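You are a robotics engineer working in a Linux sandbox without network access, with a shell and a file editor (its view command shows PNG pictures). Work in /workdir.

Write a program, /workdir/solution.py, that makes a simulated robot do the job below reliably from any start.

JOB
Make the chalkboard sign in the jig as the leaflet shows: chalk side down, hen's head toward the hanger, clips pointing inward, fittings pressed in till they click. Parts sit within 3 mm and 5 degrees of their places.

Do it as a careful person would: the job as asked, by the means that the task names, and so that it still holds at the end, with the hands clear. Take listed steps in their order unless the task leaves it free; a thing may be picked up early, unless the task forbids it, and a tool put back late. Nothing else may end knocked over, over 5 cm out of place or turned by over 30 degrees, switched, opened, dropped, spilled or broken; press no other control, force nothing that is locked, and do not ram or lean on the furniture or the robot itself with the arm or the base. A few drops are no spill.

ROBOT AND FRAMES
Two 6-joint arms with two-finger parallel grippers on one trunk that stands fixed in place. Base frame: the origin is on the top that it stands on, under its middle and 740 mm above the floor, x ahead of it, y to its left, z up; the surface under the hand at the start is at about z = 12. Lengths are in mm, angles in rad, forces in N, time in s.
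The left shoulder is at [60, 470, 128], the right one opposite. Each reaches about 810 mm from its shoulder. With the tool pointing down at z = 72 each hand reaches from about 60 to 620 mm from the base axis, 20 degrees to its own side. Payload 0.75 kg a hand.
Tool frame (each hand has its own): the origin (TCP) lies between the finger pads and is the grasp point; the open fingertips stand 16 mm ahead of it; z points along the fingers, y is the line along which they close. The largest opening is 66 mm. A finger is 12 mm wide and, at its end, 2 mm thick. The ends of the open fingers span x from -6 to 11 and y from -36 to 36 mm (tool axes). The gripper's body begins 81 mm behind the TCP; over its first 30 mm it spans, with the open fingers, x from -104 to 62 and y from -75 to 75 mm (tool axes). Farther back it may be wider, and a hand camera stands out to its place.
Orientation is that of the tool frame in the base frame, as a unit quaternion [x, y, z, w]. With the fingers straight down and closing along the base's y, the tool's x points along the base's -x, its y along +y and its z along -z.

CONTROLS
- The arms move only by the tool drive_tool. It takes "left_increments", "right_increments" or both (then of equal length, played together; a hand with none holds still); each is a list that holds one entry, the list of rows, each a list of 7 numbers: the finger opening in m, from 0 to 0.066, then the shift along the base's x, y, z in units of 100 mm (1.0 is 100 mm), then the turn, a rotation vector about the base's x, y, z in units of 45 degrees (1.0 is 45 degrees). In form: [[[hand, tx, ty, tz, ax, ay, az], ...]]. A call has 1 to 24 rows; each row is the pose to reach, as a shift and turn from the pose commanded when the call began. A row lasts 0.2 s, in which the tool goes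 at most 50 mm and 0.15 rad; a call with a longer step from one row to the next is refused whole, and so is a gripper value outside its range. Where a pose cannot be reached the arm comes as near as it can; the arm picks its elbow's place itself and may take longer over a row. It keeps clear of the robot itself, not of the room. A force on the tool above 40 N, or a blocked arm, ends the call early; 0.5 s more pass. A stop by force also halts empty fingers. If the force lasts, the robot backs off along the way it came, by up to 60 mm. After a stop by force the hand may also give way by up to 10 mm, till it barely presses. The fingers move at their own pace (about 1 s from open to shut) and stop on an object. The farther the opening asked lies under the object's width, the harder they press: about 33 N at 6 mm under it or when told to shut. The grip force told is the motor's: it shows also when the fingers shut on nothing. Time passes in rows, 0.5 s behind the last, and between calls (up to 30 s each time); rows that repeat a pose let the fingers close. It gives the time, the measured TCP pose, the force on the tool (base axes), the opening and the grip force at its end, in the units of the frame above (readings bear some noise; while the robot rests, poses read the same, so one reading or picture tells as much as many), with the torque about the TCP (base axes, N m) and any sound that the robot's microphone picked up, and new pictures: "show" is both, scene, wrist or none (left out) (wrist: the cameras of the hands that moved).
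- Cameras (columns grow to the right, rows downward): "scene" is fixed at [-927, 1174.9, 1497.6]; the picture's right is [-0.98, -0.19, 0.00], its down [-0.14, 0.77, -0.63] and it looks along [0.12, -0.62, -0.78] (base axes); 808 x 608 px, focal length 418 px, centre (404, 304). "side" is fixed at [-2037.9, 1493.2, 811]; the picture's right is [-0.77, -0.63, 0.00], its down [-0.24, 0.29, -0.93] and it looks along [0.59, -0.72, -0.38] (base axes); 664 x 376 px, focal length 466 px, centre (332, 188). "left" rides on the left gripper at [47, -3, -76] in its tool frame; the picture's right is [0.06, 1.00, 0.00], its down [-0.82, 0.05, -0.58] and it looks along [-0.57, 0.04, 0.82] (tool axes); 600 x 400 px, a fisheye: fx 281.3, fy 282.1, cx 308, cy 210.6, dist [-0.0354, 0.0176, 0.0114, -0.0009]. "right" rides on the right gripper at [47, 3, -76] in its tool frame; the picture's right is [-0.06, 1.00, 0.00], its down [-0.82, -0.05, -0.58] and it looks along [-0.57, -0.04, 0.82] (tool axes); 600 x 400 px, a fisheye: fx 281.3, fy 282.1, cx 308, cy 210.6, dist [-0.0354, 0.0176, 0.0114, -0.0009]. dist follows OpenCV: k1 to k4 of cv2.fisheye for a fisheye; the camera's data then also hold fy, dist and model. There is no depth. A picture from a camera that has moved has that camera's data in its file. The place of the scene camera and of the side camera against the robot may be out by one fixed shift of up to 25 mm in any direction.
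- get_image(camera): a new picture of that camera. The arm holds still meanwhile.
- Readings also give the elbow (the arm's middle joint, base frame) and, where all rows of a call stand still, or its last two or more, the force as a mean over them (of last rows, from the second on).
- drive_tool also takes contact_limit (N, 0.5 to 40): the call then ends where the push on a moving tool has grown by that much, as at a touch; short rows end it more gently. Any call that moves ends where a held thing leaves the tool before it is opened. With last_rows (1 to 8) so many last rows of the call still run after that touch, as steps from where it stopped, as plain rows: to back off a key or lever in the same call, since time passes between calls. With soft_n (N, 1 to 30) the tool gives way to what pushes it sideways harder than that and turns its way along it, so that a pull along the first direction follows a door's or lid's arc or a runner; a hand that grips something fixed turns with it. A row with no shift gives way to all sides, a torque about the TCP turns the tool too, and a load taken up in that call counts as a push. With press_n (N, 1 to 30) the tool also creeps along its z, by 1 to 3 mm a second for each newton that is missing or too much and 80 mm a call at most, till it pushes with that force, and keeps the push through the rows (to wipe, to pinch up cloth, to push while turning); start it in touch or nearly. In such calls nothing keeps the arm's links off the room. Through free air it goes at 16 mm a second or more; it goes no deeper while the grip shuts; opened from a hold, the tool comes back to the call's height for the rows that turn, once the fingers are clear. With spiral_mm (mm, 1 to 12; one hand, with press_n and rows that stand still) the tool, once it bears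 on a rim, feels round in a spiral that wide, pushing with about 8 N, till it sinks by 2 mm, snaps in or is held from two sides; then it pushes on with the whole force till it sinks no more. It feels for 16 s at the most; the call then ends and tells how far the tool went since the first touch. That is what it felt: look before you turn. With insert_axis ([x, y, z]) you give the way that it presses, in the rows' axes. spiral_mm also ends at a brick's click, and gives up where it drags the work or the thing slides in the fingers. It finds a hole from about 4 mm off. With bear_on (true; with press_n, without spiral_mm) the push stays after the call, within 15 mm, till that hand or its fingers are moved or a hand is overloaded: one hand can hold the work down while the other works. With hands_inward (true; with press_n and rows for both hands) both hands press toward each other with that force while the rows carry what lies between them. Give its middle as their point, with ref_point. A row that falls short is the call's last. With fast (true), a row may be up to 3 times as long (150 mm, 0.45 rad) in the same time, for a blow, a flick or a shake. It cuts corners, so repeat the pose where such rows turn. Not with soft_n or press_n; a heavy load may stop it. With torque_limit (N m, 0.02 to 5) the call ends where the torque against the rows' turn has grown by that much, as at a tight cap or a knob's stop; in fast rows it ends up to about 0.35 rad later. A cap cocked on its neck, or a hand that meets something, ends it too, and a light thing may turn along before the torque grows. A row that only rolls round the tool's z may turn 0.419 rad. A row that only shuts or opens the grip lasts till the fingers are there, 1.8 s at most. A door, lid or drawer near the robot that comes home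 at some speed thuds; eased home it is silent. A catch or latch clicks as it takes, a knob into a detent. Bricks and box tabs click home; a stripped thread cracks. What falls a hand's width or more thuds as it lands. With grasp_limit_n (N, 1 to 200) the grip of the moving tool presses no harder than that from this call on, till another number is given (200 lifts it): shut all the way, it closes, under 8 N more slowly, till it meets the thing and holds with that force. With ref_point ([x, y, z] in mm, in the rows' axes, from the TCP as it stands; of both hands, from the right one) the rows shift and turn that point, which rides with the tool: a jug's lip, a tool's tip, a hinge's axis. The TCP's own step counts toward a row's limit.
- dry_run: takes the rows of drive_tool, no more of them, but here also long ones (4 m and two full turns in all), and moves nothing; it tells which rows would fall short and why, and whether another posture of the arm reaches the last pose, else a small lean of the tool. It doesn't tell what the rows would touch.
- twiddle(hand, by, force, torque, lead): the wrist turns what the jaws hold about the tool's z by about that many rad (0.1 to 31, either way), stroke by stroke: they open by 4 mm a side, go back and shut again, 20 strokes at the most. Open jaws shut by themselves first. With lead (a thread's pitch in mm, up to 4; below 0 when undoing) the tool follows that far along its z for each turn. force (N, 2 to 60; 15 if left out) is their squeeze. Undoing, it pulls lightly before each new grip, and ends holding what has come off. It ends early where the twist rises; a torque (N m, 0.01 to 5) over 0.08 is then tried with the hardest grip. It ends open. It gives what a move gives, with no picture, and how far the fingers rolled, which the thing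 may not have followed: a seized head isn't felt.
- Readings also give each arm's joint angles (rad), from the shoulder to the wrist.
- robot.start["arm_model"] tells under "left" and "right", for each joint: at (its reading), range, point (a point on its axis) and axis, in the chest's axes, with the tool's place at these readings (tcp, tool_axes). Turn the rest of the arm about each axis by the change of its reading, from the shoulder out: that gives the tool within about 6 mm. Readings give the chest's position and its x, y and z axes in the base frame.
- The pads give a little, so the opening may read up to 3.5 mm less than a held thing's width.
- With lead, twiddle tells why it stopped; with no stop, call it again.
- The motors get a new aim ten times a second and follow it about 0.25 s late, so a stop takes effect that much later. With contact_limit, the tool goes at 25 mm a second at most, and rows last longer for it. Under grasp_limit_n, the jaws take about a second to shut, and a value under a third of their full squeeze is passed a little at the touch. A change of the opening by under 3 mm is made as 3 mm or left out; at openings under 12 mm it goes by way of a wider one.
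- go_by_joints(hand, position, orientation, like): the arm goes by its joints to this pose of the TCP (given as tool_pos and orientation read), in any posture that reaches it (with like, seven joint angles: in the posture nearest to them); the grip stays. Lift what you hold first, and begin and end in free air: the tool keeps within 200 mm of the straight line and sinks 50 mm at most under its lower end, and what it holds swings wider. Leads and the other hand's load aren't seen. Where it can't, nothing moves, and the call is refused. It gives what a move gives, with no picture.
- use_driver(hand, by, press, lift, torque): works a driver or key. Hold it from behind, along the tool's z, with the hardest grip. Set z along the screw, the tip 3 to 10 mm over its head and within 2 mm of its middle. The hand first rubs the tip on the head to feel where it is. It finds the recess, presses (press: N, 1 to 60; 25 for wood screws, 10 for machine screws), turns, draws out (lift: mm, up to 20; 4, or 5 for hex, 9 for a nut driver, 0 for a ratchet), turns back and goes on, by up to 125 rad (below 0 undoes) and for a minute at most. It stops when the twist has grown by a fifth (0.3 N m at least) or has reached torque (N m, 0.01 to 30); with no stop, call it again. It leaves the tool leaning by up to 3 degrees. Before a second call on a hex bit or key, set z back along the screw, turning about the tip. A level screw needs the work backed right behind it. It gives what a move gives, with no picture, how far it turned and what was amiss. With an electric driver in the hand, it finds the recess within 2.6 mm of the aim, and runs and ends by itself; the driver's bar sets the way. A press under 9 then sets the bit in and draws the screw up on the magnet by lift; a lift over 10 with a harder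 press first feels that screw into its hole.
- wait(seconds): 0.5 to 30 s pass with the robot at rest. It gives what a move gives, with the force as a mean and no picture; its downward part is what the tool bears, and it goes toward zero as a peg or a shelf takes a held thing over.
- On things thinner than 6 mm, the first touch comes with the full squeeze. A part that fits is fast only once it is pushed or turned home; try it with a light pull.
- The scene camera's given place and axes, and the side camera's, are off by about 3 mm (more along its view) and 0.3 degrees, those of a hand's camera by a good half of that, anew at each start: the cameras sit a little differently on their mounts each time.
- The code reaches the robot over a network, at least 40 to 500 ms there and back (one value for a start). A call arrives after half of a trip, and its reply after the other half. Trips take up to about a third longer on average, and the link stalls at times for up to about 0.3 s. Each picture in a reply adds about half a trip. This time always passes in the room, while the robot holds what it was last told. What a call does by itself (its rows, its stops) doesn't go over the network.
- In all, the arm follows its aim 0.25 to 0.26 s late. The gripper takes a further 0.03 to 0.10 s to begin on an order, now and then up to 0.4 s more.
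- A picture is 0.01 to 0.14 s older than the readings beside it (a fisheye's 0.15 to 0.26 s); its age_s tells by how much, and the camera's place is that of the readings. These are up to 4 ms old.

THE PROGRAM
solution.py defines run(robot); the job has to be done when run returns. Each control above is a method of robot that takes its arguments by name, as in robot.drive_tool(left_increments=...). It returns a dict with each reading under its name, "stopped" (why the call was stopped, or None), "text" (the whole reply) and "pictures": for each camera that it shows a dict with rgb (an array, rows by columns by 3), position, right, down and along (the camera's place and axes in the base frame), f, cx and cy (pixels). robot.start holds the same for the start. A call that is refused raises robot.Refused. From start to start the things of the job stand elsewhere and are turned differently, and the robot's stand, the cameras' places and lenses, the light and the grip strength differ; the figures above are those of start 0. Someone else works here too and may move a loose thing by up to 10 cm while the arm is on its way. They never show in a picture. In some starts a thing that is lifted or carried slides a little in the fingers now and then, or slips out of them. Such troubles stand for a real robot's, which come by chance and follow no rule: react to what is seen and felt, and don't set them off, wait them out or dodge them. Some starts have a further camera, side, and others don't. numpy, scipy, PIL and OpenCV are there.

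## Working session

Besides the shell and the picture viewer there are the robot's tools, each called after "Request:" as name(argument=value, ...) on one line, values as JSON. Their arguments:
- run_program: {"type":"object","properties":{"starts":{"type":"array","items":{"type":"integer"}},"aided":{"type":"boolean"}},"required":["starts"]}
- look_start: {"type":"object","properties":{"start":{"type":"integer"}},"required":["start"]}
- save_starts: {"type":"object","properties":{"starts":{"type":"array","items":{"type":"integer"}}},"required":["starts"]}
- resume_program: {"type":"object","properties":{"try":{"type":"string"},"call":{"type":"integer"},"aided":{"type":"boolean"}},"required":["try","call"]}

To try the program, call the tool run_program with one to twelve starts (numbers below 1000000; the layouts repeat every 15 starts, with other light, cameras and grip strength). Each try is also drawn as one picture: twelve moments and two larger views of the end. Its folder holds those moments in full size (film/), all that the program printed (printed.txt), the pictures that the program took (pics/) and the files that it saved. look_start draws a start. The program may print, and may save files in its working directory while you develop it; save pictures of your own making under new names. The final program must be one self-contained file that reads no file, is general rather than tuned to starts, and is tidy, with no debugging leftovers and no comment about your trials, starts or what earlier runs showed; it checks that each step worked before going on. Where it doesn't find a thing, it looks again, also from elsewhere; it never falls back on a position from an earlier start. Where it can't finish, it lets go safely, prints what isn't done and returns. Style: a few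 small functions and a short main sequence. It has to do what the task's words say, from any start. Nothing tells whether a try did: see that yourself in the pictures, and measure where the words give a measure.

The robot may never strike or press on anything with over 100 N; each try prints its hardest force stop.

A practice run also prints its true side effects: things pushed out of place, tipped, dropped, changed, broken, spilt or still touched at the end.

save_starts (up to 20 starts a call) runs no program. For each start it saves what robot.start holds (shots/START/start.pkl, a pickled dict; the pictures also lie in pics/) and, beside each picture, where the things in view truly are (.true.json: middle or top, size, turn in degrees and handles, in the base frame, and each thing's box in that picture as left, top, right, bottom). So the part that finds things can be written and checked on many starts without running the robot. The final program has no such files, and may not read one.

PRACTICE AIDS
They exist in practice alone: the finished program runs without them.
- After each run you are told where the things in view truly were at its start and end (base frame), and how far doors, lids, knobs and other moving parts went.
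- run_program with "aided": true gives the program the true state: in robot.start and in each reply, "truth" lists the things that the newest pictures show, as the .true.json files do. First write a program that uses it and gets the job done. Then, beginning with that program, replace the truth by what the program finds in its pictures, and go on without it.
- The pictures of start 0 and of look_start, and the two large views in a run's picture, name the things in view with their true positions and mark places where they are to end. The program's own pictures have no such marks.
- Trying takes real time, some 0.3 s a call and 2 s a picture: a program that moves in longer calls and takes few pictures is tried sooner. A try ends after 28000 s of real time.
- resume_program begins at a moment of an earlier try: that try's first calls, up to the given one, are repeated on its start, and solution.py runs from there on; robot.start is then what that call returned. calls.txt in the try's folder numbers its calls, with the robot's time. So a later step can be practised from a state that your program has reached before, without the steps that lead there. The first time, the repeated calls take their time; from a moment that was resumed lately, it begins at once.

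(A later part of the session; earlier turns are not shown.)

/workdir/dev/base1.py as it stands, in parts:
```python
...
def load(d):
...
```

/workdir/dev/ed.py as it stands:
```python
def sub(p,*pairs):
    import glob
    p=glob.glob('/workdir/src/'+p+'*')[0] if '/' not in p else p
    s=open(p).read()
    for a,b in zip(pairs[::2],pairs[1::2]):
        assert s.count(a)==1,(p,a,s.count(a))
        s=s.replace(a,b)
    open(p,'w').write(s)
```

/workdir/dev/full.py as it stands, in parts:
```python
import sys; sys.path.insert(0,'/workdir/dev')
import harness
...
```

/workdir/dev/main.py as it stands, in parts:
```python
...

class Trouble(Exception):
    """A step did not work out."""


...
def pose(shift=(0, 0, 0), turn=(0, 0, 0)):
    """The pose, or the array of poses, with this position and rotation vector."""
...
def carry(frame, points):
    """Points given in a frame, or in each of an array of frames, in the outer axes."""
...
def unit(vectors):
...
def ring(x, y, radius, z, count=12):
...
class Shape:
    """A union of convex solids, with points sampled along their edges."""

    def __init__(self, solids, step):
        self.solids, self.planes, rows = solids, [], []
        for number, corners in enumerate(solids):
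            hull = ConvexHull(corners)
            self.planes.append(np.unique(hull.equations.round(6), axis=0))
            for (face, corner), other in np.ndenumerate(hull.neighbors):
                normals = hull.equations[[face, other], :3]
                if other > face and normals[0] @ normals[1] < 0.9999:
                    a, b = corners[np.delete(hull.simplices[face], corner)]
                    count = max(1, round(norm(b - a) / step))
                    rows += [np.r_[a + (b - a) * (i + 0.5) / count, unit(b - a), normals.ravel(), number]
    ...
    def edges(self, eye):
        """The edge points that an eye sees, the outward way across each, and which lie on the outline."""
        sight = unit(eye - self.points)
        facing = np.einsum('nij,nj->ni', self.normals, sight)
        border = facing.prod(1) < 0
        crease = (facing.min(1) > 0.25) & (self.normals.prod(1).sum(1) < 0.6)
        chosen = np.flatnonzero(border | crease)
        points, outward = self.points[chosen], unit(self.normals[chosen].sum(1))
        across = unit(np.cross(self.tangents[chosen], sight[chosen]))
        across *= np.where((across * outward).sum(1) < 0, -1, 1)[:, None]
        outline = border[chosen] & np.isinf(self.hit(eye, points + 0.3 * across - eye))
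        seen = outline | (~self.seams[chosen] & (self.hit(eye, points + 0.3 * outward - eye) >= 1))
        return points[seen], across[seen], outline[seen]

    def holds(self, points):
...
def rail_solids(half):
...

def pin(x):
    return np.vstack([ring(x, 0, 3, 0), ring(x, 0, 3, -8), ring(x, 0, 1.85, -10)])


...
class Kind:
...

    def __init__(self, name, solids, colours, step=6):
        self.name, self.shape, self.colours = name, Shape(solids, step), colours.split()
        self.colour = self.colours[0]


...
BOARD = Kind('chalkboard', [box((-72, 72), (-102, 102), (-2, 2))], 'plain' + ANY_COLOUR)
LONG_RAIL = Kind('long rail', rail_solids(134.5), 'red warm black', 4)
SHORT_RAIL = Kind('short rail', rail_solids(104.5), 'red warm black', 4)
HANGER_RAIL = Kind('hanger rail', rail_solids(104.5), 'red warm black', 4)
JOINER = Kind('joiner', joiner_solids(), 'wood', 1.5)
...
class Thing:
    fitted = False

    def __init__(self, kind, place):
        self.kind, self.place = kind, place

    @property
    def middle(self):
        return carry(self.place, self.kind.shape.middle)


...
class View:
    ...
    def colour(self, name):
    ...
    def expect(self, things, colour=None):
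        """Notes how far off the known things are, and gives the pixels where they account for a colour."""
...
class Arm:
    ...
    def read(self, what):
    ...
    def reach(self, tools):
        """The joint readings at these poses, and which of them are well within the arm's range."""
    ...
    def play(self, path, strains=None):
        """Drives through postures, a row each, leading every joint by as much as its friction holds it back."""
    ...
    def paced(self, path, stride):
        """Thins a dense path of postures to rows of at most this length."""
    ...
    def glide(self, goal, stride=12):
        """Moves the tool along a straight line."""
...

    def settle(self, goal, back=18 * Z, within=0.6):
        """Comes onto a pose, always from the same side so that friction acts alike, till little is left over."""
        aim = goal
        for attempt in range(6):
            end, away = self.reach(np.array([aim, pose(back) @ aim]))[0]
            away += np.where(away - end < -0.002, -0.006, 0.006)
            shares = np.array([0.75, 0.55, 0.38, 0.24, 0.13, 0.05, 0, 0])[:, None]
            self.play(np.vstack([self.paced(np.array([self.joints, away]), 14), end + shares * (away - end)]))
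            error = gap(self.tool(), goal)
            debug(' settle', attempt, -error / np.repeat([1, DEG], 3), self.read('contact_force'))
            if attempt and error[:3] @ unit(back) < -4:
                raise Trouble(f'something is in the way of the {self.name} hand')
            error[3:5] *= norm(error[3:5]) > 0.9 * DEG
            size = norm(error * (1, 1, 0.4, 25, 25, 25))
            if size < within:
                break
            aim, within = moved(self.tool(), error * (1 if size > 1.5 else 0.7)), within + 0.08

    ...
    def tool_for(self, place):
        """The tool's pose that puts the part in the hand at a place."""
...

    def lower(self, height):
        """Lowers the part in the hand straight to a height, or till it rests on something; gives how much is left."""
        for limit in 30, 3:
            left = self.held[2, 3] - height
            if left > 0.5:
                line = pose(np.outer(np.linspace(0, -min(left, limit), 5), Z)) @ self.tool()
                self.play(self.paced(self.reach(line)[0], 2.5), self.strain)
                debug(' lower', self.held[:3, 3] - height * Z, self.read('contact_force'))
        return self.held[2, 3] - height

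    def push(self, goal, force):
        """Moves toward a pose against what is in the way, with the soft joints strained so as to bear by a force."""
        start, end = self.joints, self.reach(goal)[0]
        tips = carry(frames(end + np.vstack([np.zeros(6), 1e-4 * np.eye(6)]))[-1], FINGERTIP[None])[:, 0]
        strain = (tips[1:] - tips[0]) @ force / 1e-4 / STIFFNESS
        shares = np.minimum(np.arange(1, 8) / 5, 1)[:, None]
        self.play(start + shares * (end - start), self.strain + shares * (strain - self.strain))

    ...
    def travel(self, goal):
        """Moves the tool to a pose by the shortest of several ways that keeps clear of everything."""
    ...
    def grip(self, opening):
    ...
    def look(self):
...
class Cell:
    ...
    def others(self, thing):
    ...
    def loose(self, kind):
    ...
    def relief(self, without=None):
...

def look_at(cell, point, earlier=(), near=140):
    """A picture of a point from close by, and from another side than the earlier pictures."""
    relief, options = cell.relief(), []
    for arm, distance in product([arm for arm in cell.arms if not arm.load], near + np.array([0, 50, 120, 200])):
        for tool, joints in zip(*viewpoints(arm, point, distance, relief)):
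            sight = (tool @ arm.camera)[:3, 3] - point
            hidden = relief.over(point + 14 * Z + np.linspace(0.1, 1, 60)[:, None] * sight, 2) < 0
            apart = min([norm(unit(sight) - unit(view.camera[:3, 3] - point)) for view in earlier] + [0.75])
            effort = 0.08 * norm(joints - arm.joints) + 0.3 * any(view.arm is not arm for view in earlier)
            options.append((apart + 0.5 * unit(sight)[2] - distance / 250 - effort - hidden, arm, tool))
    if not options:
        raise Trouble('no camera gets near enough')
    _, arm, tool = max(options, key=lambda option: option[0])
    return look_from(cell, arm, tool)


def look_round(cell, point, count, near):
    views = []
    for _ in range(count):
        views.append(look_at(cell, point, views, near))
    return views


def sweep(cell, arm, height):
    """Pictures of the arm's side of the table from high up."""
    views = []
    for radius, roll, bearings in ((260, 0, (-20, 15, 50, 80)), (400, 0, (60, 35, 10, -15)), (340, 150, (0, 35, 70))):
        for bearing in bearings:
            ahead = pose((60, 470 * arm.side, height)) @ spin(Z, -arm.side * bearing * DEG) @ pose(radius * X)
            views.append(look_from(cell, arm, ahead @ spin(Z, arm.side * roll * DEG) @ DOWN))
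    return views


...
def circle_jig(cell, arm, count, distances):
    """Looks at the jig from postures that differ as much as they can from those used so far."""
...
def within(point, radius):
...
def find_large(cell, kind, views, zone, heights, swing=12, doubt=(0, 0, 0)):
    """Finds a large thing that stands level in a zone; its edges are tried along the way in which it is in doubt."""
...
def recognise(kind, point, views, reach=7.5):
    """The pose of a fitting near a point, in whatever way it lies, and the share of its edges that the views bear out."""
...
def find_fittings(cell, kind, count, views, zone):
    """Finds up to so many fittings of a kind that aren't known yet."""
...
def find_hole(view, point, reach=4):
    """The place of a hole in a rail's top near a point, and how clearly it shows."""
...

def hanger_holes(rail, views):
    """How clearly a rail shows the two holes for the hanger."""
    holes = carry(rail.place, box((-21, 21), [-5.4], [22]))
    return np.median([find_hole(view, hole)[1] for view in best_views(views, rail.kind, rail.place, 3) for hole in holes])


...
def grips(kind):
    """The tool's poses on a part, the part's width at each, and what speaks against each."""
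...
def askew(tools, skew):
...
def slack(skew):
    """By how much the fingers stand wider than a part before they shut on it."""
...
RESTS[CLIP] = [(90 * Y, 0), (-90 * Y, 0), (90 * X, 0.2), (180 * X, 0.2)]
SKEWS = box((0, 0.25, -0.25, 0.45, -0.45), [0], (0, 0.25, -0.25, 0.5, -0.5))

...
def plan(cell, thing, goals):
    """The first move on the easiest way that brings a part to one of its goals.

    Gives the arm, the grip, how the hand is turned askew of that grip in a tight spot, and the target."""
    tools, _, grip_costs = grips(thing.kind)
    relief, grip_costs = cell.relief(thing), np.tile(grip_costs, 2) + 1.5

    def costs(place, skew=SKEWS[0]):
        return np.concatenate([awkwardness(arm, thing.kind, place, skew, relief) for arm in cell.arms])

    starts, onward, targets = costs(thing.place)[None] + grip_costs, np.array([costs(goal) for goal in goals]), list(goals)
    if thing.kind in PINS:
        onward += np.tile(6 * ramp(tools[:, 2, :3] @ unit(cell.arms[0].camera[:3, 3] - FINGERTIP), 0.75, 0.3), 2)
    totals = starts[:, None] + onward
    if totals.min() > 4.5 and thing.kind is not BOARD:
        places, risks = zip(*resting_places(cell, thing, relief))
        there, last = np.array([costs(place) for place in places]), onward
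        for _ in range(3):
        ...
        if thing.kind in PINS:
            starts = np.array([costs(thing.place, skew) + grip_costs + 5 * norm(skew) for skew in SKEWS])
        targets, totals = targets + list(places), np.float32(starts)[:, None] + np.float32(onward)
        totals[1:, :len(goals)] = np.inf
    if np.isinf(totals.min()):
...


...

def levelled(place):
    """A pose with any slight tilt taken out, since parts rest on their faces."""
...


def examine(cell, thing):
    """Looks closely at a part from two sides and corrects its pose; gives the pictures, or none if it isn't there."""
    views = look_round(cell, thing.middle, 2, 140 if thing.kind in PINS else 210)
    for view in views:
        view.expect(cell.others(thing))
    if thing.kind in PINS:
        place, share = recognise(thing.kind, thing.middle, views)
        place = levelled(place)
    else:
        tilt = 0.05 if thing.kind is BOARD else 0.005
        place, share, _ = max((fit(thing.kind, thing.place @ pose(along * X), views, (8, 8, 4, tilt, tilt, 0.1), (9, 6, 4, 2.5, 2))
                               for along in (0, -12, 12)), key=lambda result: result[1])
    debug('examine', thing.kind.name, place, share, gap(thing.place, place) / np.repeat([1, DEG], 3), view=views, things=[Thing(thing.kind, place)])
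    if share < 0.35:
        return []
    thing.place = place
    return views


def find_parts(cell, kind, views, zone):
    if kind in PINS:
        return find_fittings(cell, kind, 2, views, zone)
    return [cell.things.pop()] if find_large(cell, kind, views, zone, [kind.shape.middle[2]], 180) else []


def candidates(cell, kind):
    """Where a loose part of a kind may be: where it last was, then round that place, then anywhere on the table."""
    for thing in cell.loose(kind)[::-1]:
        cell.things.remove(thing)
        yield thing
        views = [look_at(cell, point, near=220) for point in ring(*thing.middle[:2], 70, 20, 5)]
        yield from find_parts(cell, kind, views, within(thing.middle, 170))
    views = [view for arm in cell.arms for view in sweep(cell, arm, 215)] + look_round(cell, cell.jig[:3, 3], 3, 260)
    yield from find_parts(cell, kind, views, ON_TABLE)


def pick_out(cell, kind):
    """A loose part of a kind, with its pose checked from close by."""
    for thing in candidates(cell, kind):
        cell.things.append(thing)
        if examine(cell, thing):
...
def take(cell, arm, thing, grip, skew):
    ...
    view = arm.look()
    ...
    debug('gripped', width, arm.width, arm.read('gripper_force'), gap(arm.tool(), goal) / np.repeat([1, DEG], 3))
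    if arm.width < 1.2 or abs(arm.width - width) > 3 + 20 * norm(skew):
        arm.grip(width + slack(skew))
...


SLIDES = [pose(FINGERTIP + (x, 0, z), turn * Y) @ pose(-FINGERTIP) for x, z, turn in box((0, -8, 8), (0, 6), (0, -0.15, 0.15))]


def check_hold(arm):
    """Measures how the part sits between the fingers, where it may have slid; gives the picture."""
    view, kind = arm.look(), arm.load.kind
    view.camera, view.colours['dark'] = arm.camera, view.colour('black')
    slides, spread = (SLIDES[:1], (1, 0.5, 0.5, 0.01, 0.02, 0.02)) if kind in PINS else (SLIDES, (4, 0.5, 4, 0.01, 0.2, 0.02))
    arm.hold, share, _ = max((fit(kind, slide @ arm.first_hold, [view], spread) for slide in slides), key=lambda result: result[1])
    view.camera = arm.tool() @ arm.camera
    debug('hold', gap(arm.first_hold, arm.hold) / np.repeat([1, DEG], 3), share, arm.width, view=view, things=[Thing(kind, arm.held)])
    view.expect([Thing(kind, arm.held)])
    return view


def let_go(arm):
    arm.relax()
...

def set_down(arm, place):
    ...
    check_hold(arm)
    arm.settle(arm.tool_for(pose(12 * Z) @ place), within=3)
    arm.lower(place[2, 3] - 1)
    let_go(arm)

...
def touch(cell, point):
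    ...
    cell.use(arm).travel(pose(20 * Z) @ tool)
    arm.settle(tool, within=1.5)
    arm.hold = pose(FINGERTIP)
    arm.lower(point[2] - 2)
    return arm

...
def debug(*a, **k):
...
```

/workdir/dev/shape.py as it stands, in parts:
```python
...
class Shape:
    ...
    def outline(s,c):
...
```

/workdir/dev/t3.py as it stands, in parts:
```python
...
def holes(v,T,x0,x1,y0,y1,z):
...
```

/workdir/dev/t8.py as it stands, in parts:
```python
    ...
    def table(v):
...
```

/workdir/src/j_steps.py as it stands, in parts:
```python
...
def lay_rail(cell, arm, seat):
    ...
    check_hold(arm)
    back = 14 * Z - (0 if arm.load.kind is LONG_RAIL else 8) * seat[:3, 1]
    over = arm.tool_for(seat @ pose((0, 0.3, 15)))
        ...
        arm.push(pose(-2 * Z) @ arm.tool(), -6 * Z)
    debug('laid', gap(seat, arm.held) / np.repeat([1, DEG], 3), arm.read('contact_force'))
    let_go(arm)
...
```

View /workdir/v/a.png

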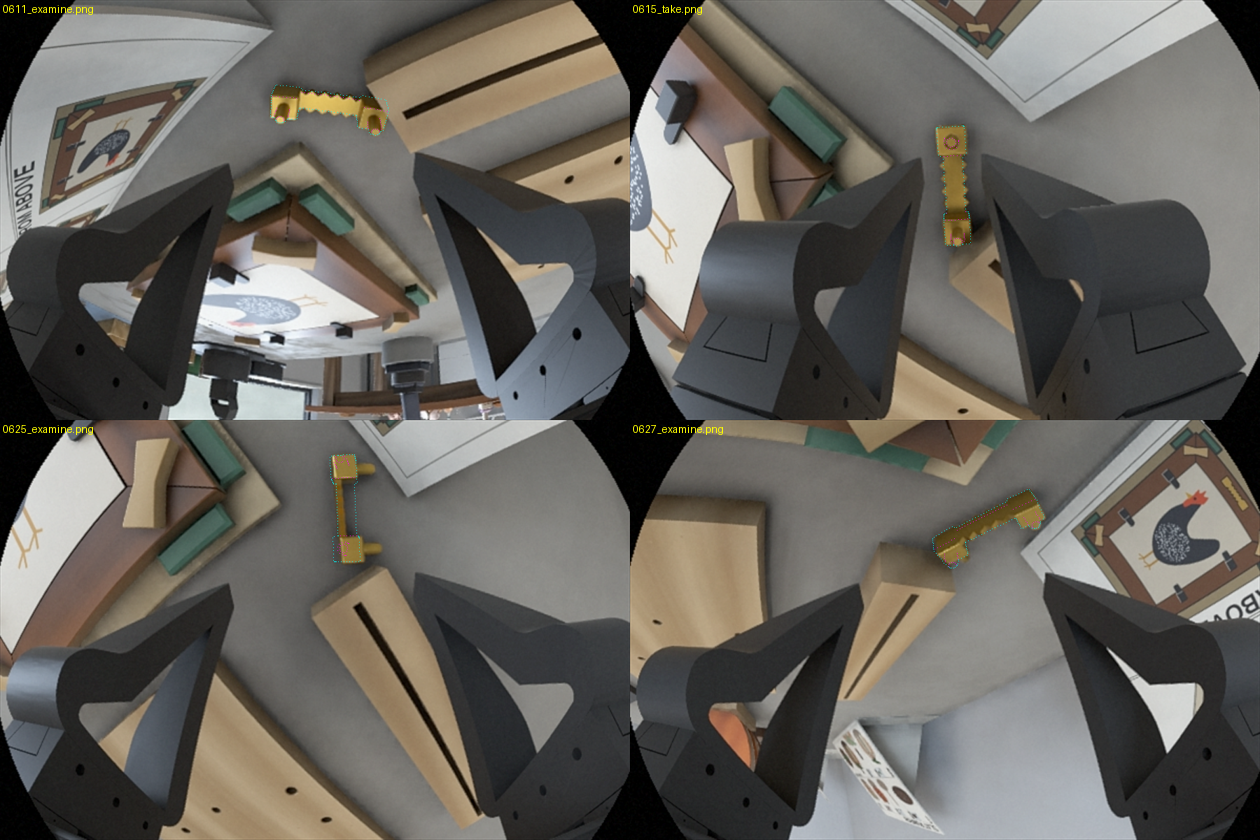

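```bash
cd /workdir && python3 - <<'EOF'
import sys,re; sys.path.insert(0,'/workdir/dev')
from ed import sub
def cut(p,a,b,new):
    import glob
    p=glob.glob('src/'+p+'*')[0]; s=open(p).read(); i=s.index(a); j=s.index(b,i) if b else len(s); open(p,'w').write(s[:i]+new+s[j:])
open('dev/ed.py','a').write('''def cut(p,a,b,new):
    import glob
    p=glob.glob('/workdir/src/'+p+'*')[0]; s=open(p).read(); i=s.index(a); j=s.index(b,i) if b else len(s); open(p,'w').write(s[:i]+new+s[j:])
''')
sub('a_','''    """A union of convex solids, with points sampled along their edges."""

    def __init__(self, solids, step):
        self.solids, self.planes, rows = solids, [], []
''','''    """A union of convex solids, with points sampled along their edges and round the holes in its top."""

    def __init__(self, solids, step, holes=()):
        self.solids, self.holes, self.planes, rows = solids, np.reshape(holes, (-1, 3)), [], []
''','''        return points[seen], across[seen], outline[seen]
''','''        holes = np.repeat(self.holes[unit(eye - self.holes)[:, 2] > 0.4], 20, 0)
        rims = np.resize(ring(0, 0, 1, 0, 20), holes.shape)
        return np.r_[points[seen], holes + 3.3 * rims], np.r_[across[seen], -rims], np.r_[outline[seen], np.full(len(rims), True)]
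''')
sub('b_','''colours, step=6):
        self.name, self.shape, self.colours = name, Shape(solids, step), colours.split()''','''colours, step=6, holes=()):
        self.name, self.shape, self.colours = name, Shape(solids, step, holes), colours.split()''',
"def pin(x):","def rail_holes(*pairs):\n    return [(end * x, y, 22) for x, y in pairs for end in (1, -1)]\n\n\ndef pin(x):",
"rail_solids(134.5), 'red warm black', 4)","rail_solids(134.5), 'red warm black', 4, rail_holes((105.5, -6.8), (52, 1.4)))",
"'short rail', rail_solids(104.5), 'red warm black', 4)","'short rail', rail_solids(104.5), 'red warm black', 4, rail_holes((75.5, -6.8)))",
"'hanger rail', rail_solids(104.5), 'red warm black', 4)","'hanger rail', rail_solids(104.5), 'red warm black', 4, rail_holes((75.5, -6.8), (21, -5.4)))\nRAILS = LONG_RAIL, HANGER_RAIL, SHORT_RAIL")
sub('e_',"def settle(self, goal, back=18 * Z, within=0.6):","def settle(self, goal, back, within):")
cut('e_','    def lower(','    def push(','''    def approach(self, goal, back=12 * Z, within=0.6):
        """Settles short of a pose, and goes straight on to it or till it rests on something; gives how much is left."""
        way = unit(back)
        self.settle(pose(back) @ goal, 17 * way, within)
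        for limit in 30, 3:
            left = gap(goal, self.tool())[:3] @ way
            if left > 0.6:
                line = pose(np.outer(np.linspace(0, -min(left, limit), 5), way)) @ self.tool()
                self.play(self.paced(self.reach(line)[0], 2.5), self.strain)
                debug(' approach', gap(goal, self.tool()) / np.repeat([1, DEG], 3), self.read('contact_force'))
        return gap(goal, self.tool())[:3] @ way

''')
cut('f_','def look_round','def sweep','''def look_round(cell, points, near):
    views = []
    for point in points:
        views.append(look_at(cell, point, views, near))
    return views


''')
sub('f_',"def look_at(cell, point, earlier=(), near=140):","def look_at(cell, point, earlier, near):")
cut('g_','def hanger_holes',None,'''def read_rail(place, views):
    """The kind and the pose of a rail that lies about at a place, by the pattern of its holes."""
    def support(option):
        contrasts = np.array([[find_hole(view, hole, 3)[1] for view in views] for hole in carry(option[1], option[0].shape.holes)])
        seen = contrasts != 0
        return np.sum((np.tanh(contrasts) - 0.35) * seen / (seen.sum(1, keepdims=True) + 0.3))
    return max(product(RAILS, [place @ pose(x * X, turn * Z) for x in range(-48, 49, 4) for turn in (0, np.pi)]), key=support)


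''')
sub('h_','''    totals = starts[:, None] + onward
''','''    if thing.kind is BOARD:
        onward += costs(goals[0] @ pose(-82 * Y, -BOARD_SWING * X) @ pose(82 * Y))
    totals = starts[:, None] + onward
''','''    relief, grip_costs = cell.relief(thing), np.tile(grip_costs, 2) + 1.5
''','''    relief, grip_costs = cell.relief(thing), np.tile(grip_costs, 2) + 1.5
    stale = sum(np.tile(np.exp(-norm(gap(thing.place @ tools, tool) / np.repeat([10, 0.3], 3), axis=1) ** 2), 2) for tool in thing.tried)
''',"costs(thing.place)[None] + grip_costs,","costs(thing.place)[None] + grip_costs + stale,","+ grip_costs + 5 * norm(skew)","+ grip_costs + stale + 5 * norm(skew)",
"SKEWS = box(","BOARD_ENTRY, BOARD_SWING = pose(102 * Y, -17 * DEG * X) @ pose(-102 * Y), 33 * DEG\nSKEWS = box(")
sub('b_','''    fitted = False

    def __init__(self, kind, place):
        self.kind, self.place = kind, place
''','''    """Something on the table, with the hand's poses in which it has been gripped or reached for."""

    def __init__(self, kind, place):
        self.kind, self.place, self.fitted, self.tried = kind, place, False, []
''')
cut('i_','def examine','SLIDES =','''def examine(cell, thing):
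    """Looks closely at a part from several sides and corrects its pose and its kind; tells whether it is there."""
    kind, place = thing.kind, thing.place
    aims = [carry(place, kind.shape.middle + x * X) for x in ((-70, 0, 70) if kind in RAILS else (0, 0))]
    views = look_round(cell, aims, 140 if kind in PINS else 200)
    for view in views:
        view.expect(cell.others(thing))
    if kind in PINS:
        place, share = recognise(kind, thing.middle, views)
        place = levelled(place)
    else:
        spread = (8, 8, 4, 0.05, 0.05, 0.1) if kind is BOARD else (8, 8, 4, 0.005, 0.005, 0.1)
        place = fit(kind, place, views, spread, (14, 9, 6))[0]
        if kind in RAILS:
            kind, place = read_rail(place, views)
        place, share, _ = fit(kind, place, views, spread, (5, 4, 2.5, 2))
    debug('examine', kind.name, place, share, gap(thing.place, place) / np.repeat([1, DEG], 3), view=views, things=[Thing(kind, place)])
    if share > 0.4:
        thing.kind, thing.place = kind, place
    return share > 0.4


def find_parts(cell, kind, views, zone):
    if kind in PINS:
        return find_fittings(cell, kind, 2, views, zone)
    return [cell.things.pop()] if find_large(cell, kind, views, zone, [kind.shape.middle[2] * 1.5], 180) else []


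def candidates(cell, kind):
    """Where a loose part of a kind may be: where it last was, then round that place, then anywhere on the table."""
    lookalikes = [thing for other in RAILS if kind in RAILS and other is not kind for thing in cell.loose(other)]
    for thing in cell.loose(kind)[::-1] + lookalikes:
        cell.things.remove(thing)
        yield thing
        if thing not in cell.things:
            views = look_round(cell, ring(*thing.middle[:2], 60, 20, 5), 220)
            yield from find_parts(cell, thing.kind, views, within(thing.middle, 170))
    for height in 215, 260:
        views = [view for arm in cell.arms for view in sweep(cell, arm, height)] + circle_jig(cell, cell.arms[1], 3, [260])
        yield from find_parts(cell, kind, views, ON_TABLE)


def pick_out(cell, kind):
    """A loose part of a kind, with its pose checked from close by."""
    for thing in candidates(cell, kind):
        cell.things.append(thing)
        if not examine(cell, thing) and kind is not BOARD:
            cell.things.remove(thing)
        elif thing.kind is kind:
            return thing
    raise Failure(f'no {kind.name} is in sight')


def take(cell, arm, thing, grip, skew):
    """Grips a part and lifts it."""
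    tool, width = (column[grip] for column in grips(thing.kind)[:2])
    thing.tried.append(thing.place @ tool)
    arm.opening = min(66, width + slack(skew) + 16 * (thing.kind is BOARD))
    cell.use(arm).travel(askew(thing.place @ tool, skew) @ pose(-32 * Z))
    view = arm.look()
    view.expect(cell.others(thing))
    place, share, _ = fit(thing.kind, thing.place, [view], (3, 3, 0.3, 0.005, 0.005, 0.05))
    debug('take', gap(thing.place, place) / np.repeat([1, DEG], 3), share, view=view, things=[Thing(thing.kind, place)])
    if share > 0.2:
        thing.place = place
    elif len(thing.tried) % 2:
        raise Trouble(f'the {thing.kind.name} is not where it was')
    goal = askew(thing.place @ tool, skew)
    left = arm.approach(goal, -14 * goal[:3, 2], 0.9)
    if left > 3.5:
        raise Trouble(f'the fingers do not get round the {thing.kind.name}')
    arm.grip(0)
    debug('gripped', width, arm.width, arm.read('gripper_force'), gap(arm.tool(), goal) / np.repeat([1, DEG], 3))
    if arm.width < EMPTY or abs(arm.width - width) > 3 + 20 * norm(skew):
        arm.grip(max(width, arm.width) + slack(skew))
        raise Trouble(f'the fingers did not shut on the {thing.kind.name} as they should')
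    arm.load, arm.source = thing, thing.place
    arm.hold = arm.first_hold = pose((inv(arm.tool()) @ goal)[:3, 3] * (1, 0, 1) + 4 * norm(skew) * Z) @ inv(tool)
    arm.glide(pose(32 * Z) @ arm.tool(), 6)


''')
cut('i_','SLIDES =','def let_go','''def check_hold(arm):
    """Measures how the part sits between the fingers, where it may have slid; gives the picture."""
    view, kind = arm.look(), arm.load.kind
    view.camera, view.colours['dark'] = arm.camera, view.colour('black')
    slides, spread = ([0 * Z], (1, 0.5, 0.5, 0.01, 0.02, 0.02)) if kind in PINS else (box((0, -6, 6), [0], (0, 6)), (3, 0.5, 3, 0.01, 0.1, 0.02))
    arm.hold, share, _ = max((fit(kind, pose(slide) @ arm.first_hold, [view], spread) for slide in slides), key=lambda result: result[1])
    view.camera = arm.tool() @ arm.camera
    debug('hold', gap(arm.first_hold, arm.hold) / np.repeat([1, DEG], 3), share, arm.width, view=view, things=[Thing(kind, arm.held)])
    view.expect([Thing(kind, arm.held)])
    return view


''')
sub('i_','''    arm.settle(arm.tool_for(pose(12 * Z) @ place), within=3)
    arm.lower(place[2, 3] - 1)
''','''    arm.approach(arm.tool_for(pose(-Z) @ place), 14 * Z, 3)
''','''    arm.settle(tool, within=1.5)
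    arm.hold = pose(FINGERTIP)
    arm.lower(point[2] - 2)
''','''    arm.approach(pose(-14 * Z) @ tool, 14 * Z, 1.5)
''',"arm.width < 1.2","arm.width < EMPTY",
"def levelled(place):","EMPTY = 1.0\n\n\ndef levelled(place):")
sub('a_','''class Trouble(Exception):
    """A step did not work out."""
''','''class Failure(Exception):
    """The job cannot be finished."""


class Trouble(Failure):
    """A step did not work out, but may when it is tried again."""
''')
cut('j_','    back = 14 * Z - (0 if','    debug(\'laid\'','''    goal = arm.tool_for(seat @ pose((0, 0.3, -1.5)))
    if arm.load.kind is not LONG_RAIL:
        arm.settle(pose(16.5 * Z) @ goal, 14 * Z - 8 * seat[:3, 1], 2)
    if arm.approach(goal, 16.5 * Z) > 1.5:
        arm.push(pose(-2 * Z) @ arm.tool(), -6 * Z)
''')
EOF
grep -n "settle\|lower(" src/j_steps.py
```

```text
9:        arm.settle(pose(16.5 * Z) @ goal, 14 * Z - 8 * seat[:3, 1], 2)
44:    arm.settle(arm.tool_for(pose(6 * Z) @ tilted))
45:    arm.lower(tilted[2, 3] - 5)
75:            arm.settle(arm.tool_for(pose(16 * Z) @ aim))
76:            left = arm.lower(seat[2, 3] + 4)
116:    arm.settle(arm.tool_for(pose(back) @ entry), back, 3)
117:    arm.settle(arm.tool_for(pose(0.25 * back) @ entry), back, 0.8)
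```

```bash
cd /workdir && wc -l src/* && cat src/a_*.py src/b_*.py src/c_*.py
```

```text
  124 src/a_geometry.py
   94 src/b_parts.py
   28 src/c_room.py
  165 src/d_camera.py
  252 src/e_arm.py
  224 src/f_survey.py
  134 src/g_fittings.py
  119 src/h_grips.py
  146 src/i_handling.py
  261 src/j_steps.py
 1547 total
"""Assembles the framed chalkboard sign in its jig. Lengths are in mm, angles in rad, poses 4 x 4 matrices."""
from contextlib import suppress
from functools import cache, partial
from itertools import chain, islice, product

import cv2
import numpy as np
from numpy.linalg import inv, norm
from scipy.optimize import least_squares
from scipy.spatial import ConvexHull
from scipy.spatial.transform import Rotation

X, Y, Z = np.eye(3)
DEG = np.pi / 180


class Failure(Exception):
    """The job cannot be finished."""


class Trouble(Failure):
    """A step did not work out, but may when it is tried again."""


# ---------------------------------------------------------------- geometry

def pose(shift=(0, 0, 0), turn=(0, 0, 0)):
    """The pose, or the array of poses, with this position and rotation vector."""
    shift, turn = np.broadcast_arrays(np.asarray(shift, float), np.asarray(turn, float))
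    out = np.zeros(shift.shape[:-1] + (4, 4))
    out[..., :3, :3] = Rotation.from_rotvec(turn.reshape(-1, 3).copy()).as_matrix().reshape(shift.shape + (3,))
    out[..., :3, 3], out[..., 3, 3] = shift, 1
    return out


def spin(axis, angle):
    return pose(turn=np.multiply.outer(angle, axis))


def gap(start, end):
    """The shift and the rotation vector, in the outer axes, that lead from one pose to another."""
    turn = end[..., :3, :3] @ np.swapaxes(start[..., :3, :3], -1, -2)
    turn = Rotation.from_matrix(turn.reshape(-1, 3, 3)).as_rotvec().reshape(turn.shape[:-1])
    return np.concatenate([end[..., :3, 3] - start[..., :3, 3], turn], -1)


def moved(start, step):
    """The inverse of gap."""
    out = pose(turn=step[..., 3:]) @ start
    out[..., :3, 3] = start[..., :3, 3] + step[..., :3]
    return out


def carry(frame, points):
    """Points given in a frame, or in each of an array of frames, in the outer axes."""
    origin = frame[:3, 3] if frame.ndim == 2 else frame[..., None, :3, 3]
    return points @ np.swapaxes(frame[..., :3, :3], -1, -2) + origin


def unit(vectors):
    return vectors / (norm(vectors, axis=-1, keepdims=True) + 1e-12)


def box(xs, ys, zs):
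    return np.array(list(product(xs, ys, zs)), float)


def ring(x, y, radius, z, count=12):
    angles = np.arange(count) * 2 * np.pi / count
    return np.c_[x + radius * np.cos(angles), y + radius * np.sin(angles), np.full(count, z)]


class Shape:
    """A union of convex solids, with points sampled along their edges and round the holes in its top."""

    def __init__(self, solids, step, holes=()):
        self.solids, self.holes, self.planes, rows = solids, np.reshape(holes, (-1, 3)), [], []
        for number, corners in enumerate(solids):
            hull = ConvexHull(corners)
            self.planes.append(np.unique(hull.equations.round(6), axis=0))
            for (face, corner), other in np.ndenumerate(hull.neighbors):
                normals = hull.equations[[face, other], :3]
                if other > face and normals[0] @ normals[1] < 0.9999:
                    a, b = corners[np.delete(hull.simplices[face], corner)]
                    count = max(1, round(norm(b - a) / step))
                    rows += [np.r_[a + (b - a) * (i + 0.5) / count, unit(b - a), normals.ravel(), number]
                             for i in range(count)]
        rows = np.array(rows)
        self.points, self.tangents, self.normals = rows[:, :3], rows[:, 3:6], rows[:, 6:12].reshape(-1, 2, 3)
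        self.clouds = [np.vstack([corners, self.points[rows[:, 12] == n]]) for n, corners in enumerate(solids)]
        self.seams = np.any([self.holds(self.points + np.dot(mix, self.normals)) for mix in ((0.3, -0.1), (-0.1, 0.3))], 0)
        self.middle = (self.points.min(0) + self.points.max(0)) / 2
        self.radius = norm(self.points - self.middle, axis=1).max()

    def hit(self, eye, rays):
        """After how many of its lengths each ray meets the shape."""
        first = np.full(len(rays), np.inf)
        for planes in self.planes:
            slope = rays @ planes[:, :3].T + 1e-12
            reach = -(planes[:, :3] @ eye + planes[:, 3]) / slope
            enter, leave = np.where(slope < 0, reach, 0).max(1), np.where(slope > 0, reach, np.inf).min(1)
            first = np.where(enter < leave, np.minimum(enter, first), first)
        return first

    def edges(self, eye):
        """The edge points that an eye sees, the outward way across each, and which lie on the outline."""
        sight = unit(eye - self.points)
        facing = np.einsum('nij,nj->ni', self.normals, sight)
        border = facing.prod(1) < 0
        crease = (facing.min(1) > 0.25) & (self.normals.prod(1).sum(1) < 0.6)
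        chosen = np.flatnonzero(border | crease)
        points, outward = self.points[chosen], unit(self.normals[chosen].sum(1))
        across = unit(np.cross(self.tangents[chosen], sight[chosen]))
        across *= np.where((across * outward).sum(1) < 0, -1, 1)[:, None]
        outline = border[chosen] & np.isinf(self.hit(eye, points + 0.3 * across - eye))
        seen = outline | (~self.seams[chosen] & (self.hit(eye, points + 0.3 * outward - eye) >= 1))
        holes = np.repeat(self.holes[unit(eye - self.holes)[:, 2] > 0.4], 20, 0)
        rims = np.resize(ring(0, 0, 1, 0, 20), holes.shape)
        return np.r_[points[seen], holes + 3.3 * rims], np.r_[across[seen], -rims], np.r_[outline[seen], np.full(len(rims), True)]

    def holds(self, points):
        return np.any([(points @ p[:, :3].T + p[:, 3]).max(1) < 0 for p in self.planes], 0)


# ---------------------------------------------------------------- the kit and the bench

PLATE_TOP, RAIL_TOP = 12, 34


def jig_blocks():
    def block(x, y, dx, dy, height):
        top = PLATE_TOP + height
        return np.vstack([box((x - dx, x + dx), (y - dy, y + dy), (PLATE_TOP, top - 2.6)),
                          box((x - dx + 2.1, x + dx - 2.1), (y - dy + 2.1, y + dy - 2.1), [top])])
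    corner = (111.6, 109.6, 6.3, 19.7, 10.5), (79.7, 141.5, 19.7, 6.3, 10.5), (56.3, 86.2, 9.8, 9.8, 14.2)
    return [block(a * x, b * y, *size) for a, b in product((1, -1), repeat=2) for x, y, *size in corner]


def rail_solids(half):
    profiles = [(0, 22), (31.7, 22), (31.7, 4), (26, 0), (4, 0), (0, 4)], [(31.7, 17.5), (37.8, 17.5), (37.8, 8.5), (31.7, 4)]
    return [np.array([(end * (half - d), d - 19, z) for d, z in profile for end in (1, -1)]) for profile in profiles]


def rail_holes(*pairs):
    return [(end * x, y, 22) for x, y in pairs for end in (1, -1)]


def pin(x):
    return np.vstack([ring(x, 0, 3, 0), ring(x, 0, 3, -8), ring(x, 0, 1.85, -10)])


def joiner_solids():
    return [solid for end in (1, -1) for solid in (
        np.vstack([box([0], (-5.3, 5.3), (0, 11)), box([18.8 * end], (-8.3, 8.3), (0, 11))]), pin(12 * end))]


def clip_solids():
    tongue = np.vstack([box((-5.5, 5.5), [8], (0, 3)), ring(0, 18.5, 5.5, 0), ring(0, 18.5, 5.5, 3)])
    return [box((-7, 7), (-8, 8), (0, 13)), tongue, pin(0)]


def hanger_solids():
    ends = [solid for end in (1, -1) for solid in (box((14.5 * end, 26.9 * end), (-5.9, 5.9), (0, 11)), pin(21 * end))]
    return ends + [box((-14.5, 14.5), (-4.5, 4.5), (8.4, 11))]


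class Kind:
    """What a sort of thing looks like."""

    def __init__(self, name, solids, colours, step=6, holes=()):
        self.name, self.shape, self.colours = name, Shape(solids, step, holes), colours.split()
        self.colour = self.colours[0]


ANY_COLOUR = ' paper wood warm red brass dark black'
BLOCKS = Kind('jig', jig_blocks(), 'green dark black', 4)
PLATE = Kind('jig plate', [box((-118, 118), (-148, 148), (0, PLATE_TOP))], 'wood warm paper')
TRAY = Kind('tray', [box((-85, 85), (-125, 125), (0, 16))], 'wood warm')
STAND = Kind('stand', [box((-20, 20), (-110, 110), (0, 26))], 'wood warm red brass')
RACK = Kind('rack', [box((-40, 40), (-105, 105), (0, 20)), box((-28, 56), (-90, 90), (20, 148))], 'warm' + ANY_COLOUR)
POST = Kind('post', [box((-25, 25), (-25, 25), (0, 26)), box((-10, 10), (-10, 10), (0, 160))], 'wood' + ANY_COLOUR)
LEAFLET = Kind('leaflet', [np.vstack([box((0, 20), (-210, 210), [0]), box((124, 127), (-210, 210), [265])]),
                           box((3, 193), (-210, 210), (0, 2))], 'paper' + ANY_COLOUR)
NEIGHBOURS = Kind('other work places', [box((-300, 450), (570, 900), (0, 70)), box((80, 450), (560, 900), (0, 270)),
                                        box((-150, 450), (-1100, -710), (0, 60)),
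                                        box((180, 450), (-1100, -665), (0, 270))], ANY_COLOUR, 20)
BOARD = Kind('chalkboard', [box((-72, 72), (-102, 102), (-2, 2))], 'plain' + ANY_COLOUR)
LONG_RAIL = Kind('long rail', rail_solids(134.5), 'red warm black', 4, rail_holes((105.5, -6.8), (52, 1.4)))
SHORT_RAIL = Kind('short rail', rail_solids(104.5), 'red warm black', 4, rail_holes((75.5, -6.8)))
HANGER_RAIL = Kind('hanger rail', rail_solids(104.5), 'red warm black', 4, rail_holes((75.5, -6.8), (21, -5.4)))
RAILS = LONG_RAIL, HANGER_RAIL, SHORT_RAIL
JOINER = Kind('joiner', joiner_solids(), 'wood', 1.5)
CLIP = Kind('clip', clip_solids(), 'dark', 1.5)
HANGER = Kind('hanger', hanger_solids(), 'brass', 1.5)
TRUNK = Kind('trunk', [np.vstack([ring(0, 0, r, 0), ring(0, 0, r, top)]) for r, top in ((48, 90), (33, 900))], 'dark black')
ARM_BASE = Kind('arm base', [np.vstack([ring(0, 0, r, 0), ring(0, 0, r, top)]) for r, top in ((110, 12), (100, 190))], 'dark black')
SEATS = {kind: [pose((x, y, z), turn * DEG * Z) for x, y, turn in seats] for kind, z, seats in (
    (LONG_RAIL, PLATE_TOP, [(-85.7, 0, -90), (85.7, 0, 90)]),
    (HANGER_RAIL, PLATE_TOP, [(0, 115.7, 180)]),
    (SHORT_RAIL, PLATE_TOP, [(0, -115.7, 0)]),
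    (JOINER, RAIL_TOP, [(84 * a, 114 * b, -45 * a * b) for a, b in product((1, -1), repeat=2)]),
    (BOARD, RAIL_TOP - 2.5, [(0, 0, 0)]),
    (CLIP, RAIL_TOP, [(84.3 * a, 52 * b, 90 * a) for a, b in product((1, -1), repeat=2)]),
    (HANGER, RAIL_TOP, [(0, 121.1, 0)]))}
PINS = {JOINER: box((-12, 12), [0], [0]), CLIP: np.zeros((1, 3)), HANGER: box((-21, 21), [0], [0])}


class Thing:
    """Something on the table, with the hand's poses in which it has been gripped or reached for."""

    def __init__(self, kind, place):
        self.kind, self.place, self.fitted, self.tried = kind, place, False, []

    @property
    def middle(self):
        return carry(self.place, self.kind.shape.middle)


# ---------------------------------------------------------------- what is in the way

class Relief:
    """Height maps of the things on the table, grown by several margins."""
    MARGINS = 1, 3, 7, 13, 22
    CORNER, SIZE = np.array([-250, -950]), (1150, 1900)

    def __init__(self, things):
        slabs = []
        for thing in things:
            for cloud in thing.kind.shape.clouds:
                points = carry(thing.place, cloud)
                for top in np.arange(points[:, 2].max(), points[:, 2].min(), -6):
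                    cells = points[points[:, 2] > top - 9, :2] - self.CORNER
                    slabs.append((top, cv2.convexHull(np.rint(cells[:, ::-1]).astype(np.int32))))
        self.maps = np.empty((len(self.MARGINS),) + self.SIZE, np.int16)
        for heights, margin in zip(self.maps, self.MARGINS):
            heights[:] = margin if margin > 3 else 0
            for top, outline in sorted(slabs, key=lambda slab: slab[0]):
                cv2.fillConvexPoly(heights, outline, top + margin)
                cv2.polylines(heights, [outline], True, top + margin, 2 * margin)

    def over(self, points, level):
        """How far the lowest of the points lies over one of the maps."""
        cells = np.clip(np.rint(points[..., :2] - self.CORNER), 0, np.subtract(self.SIZE, 1)).astype(int)
        return (points[..., 2] - self.maps[level][cells[..., 0], cells[..., 1]]).min(-1)
```

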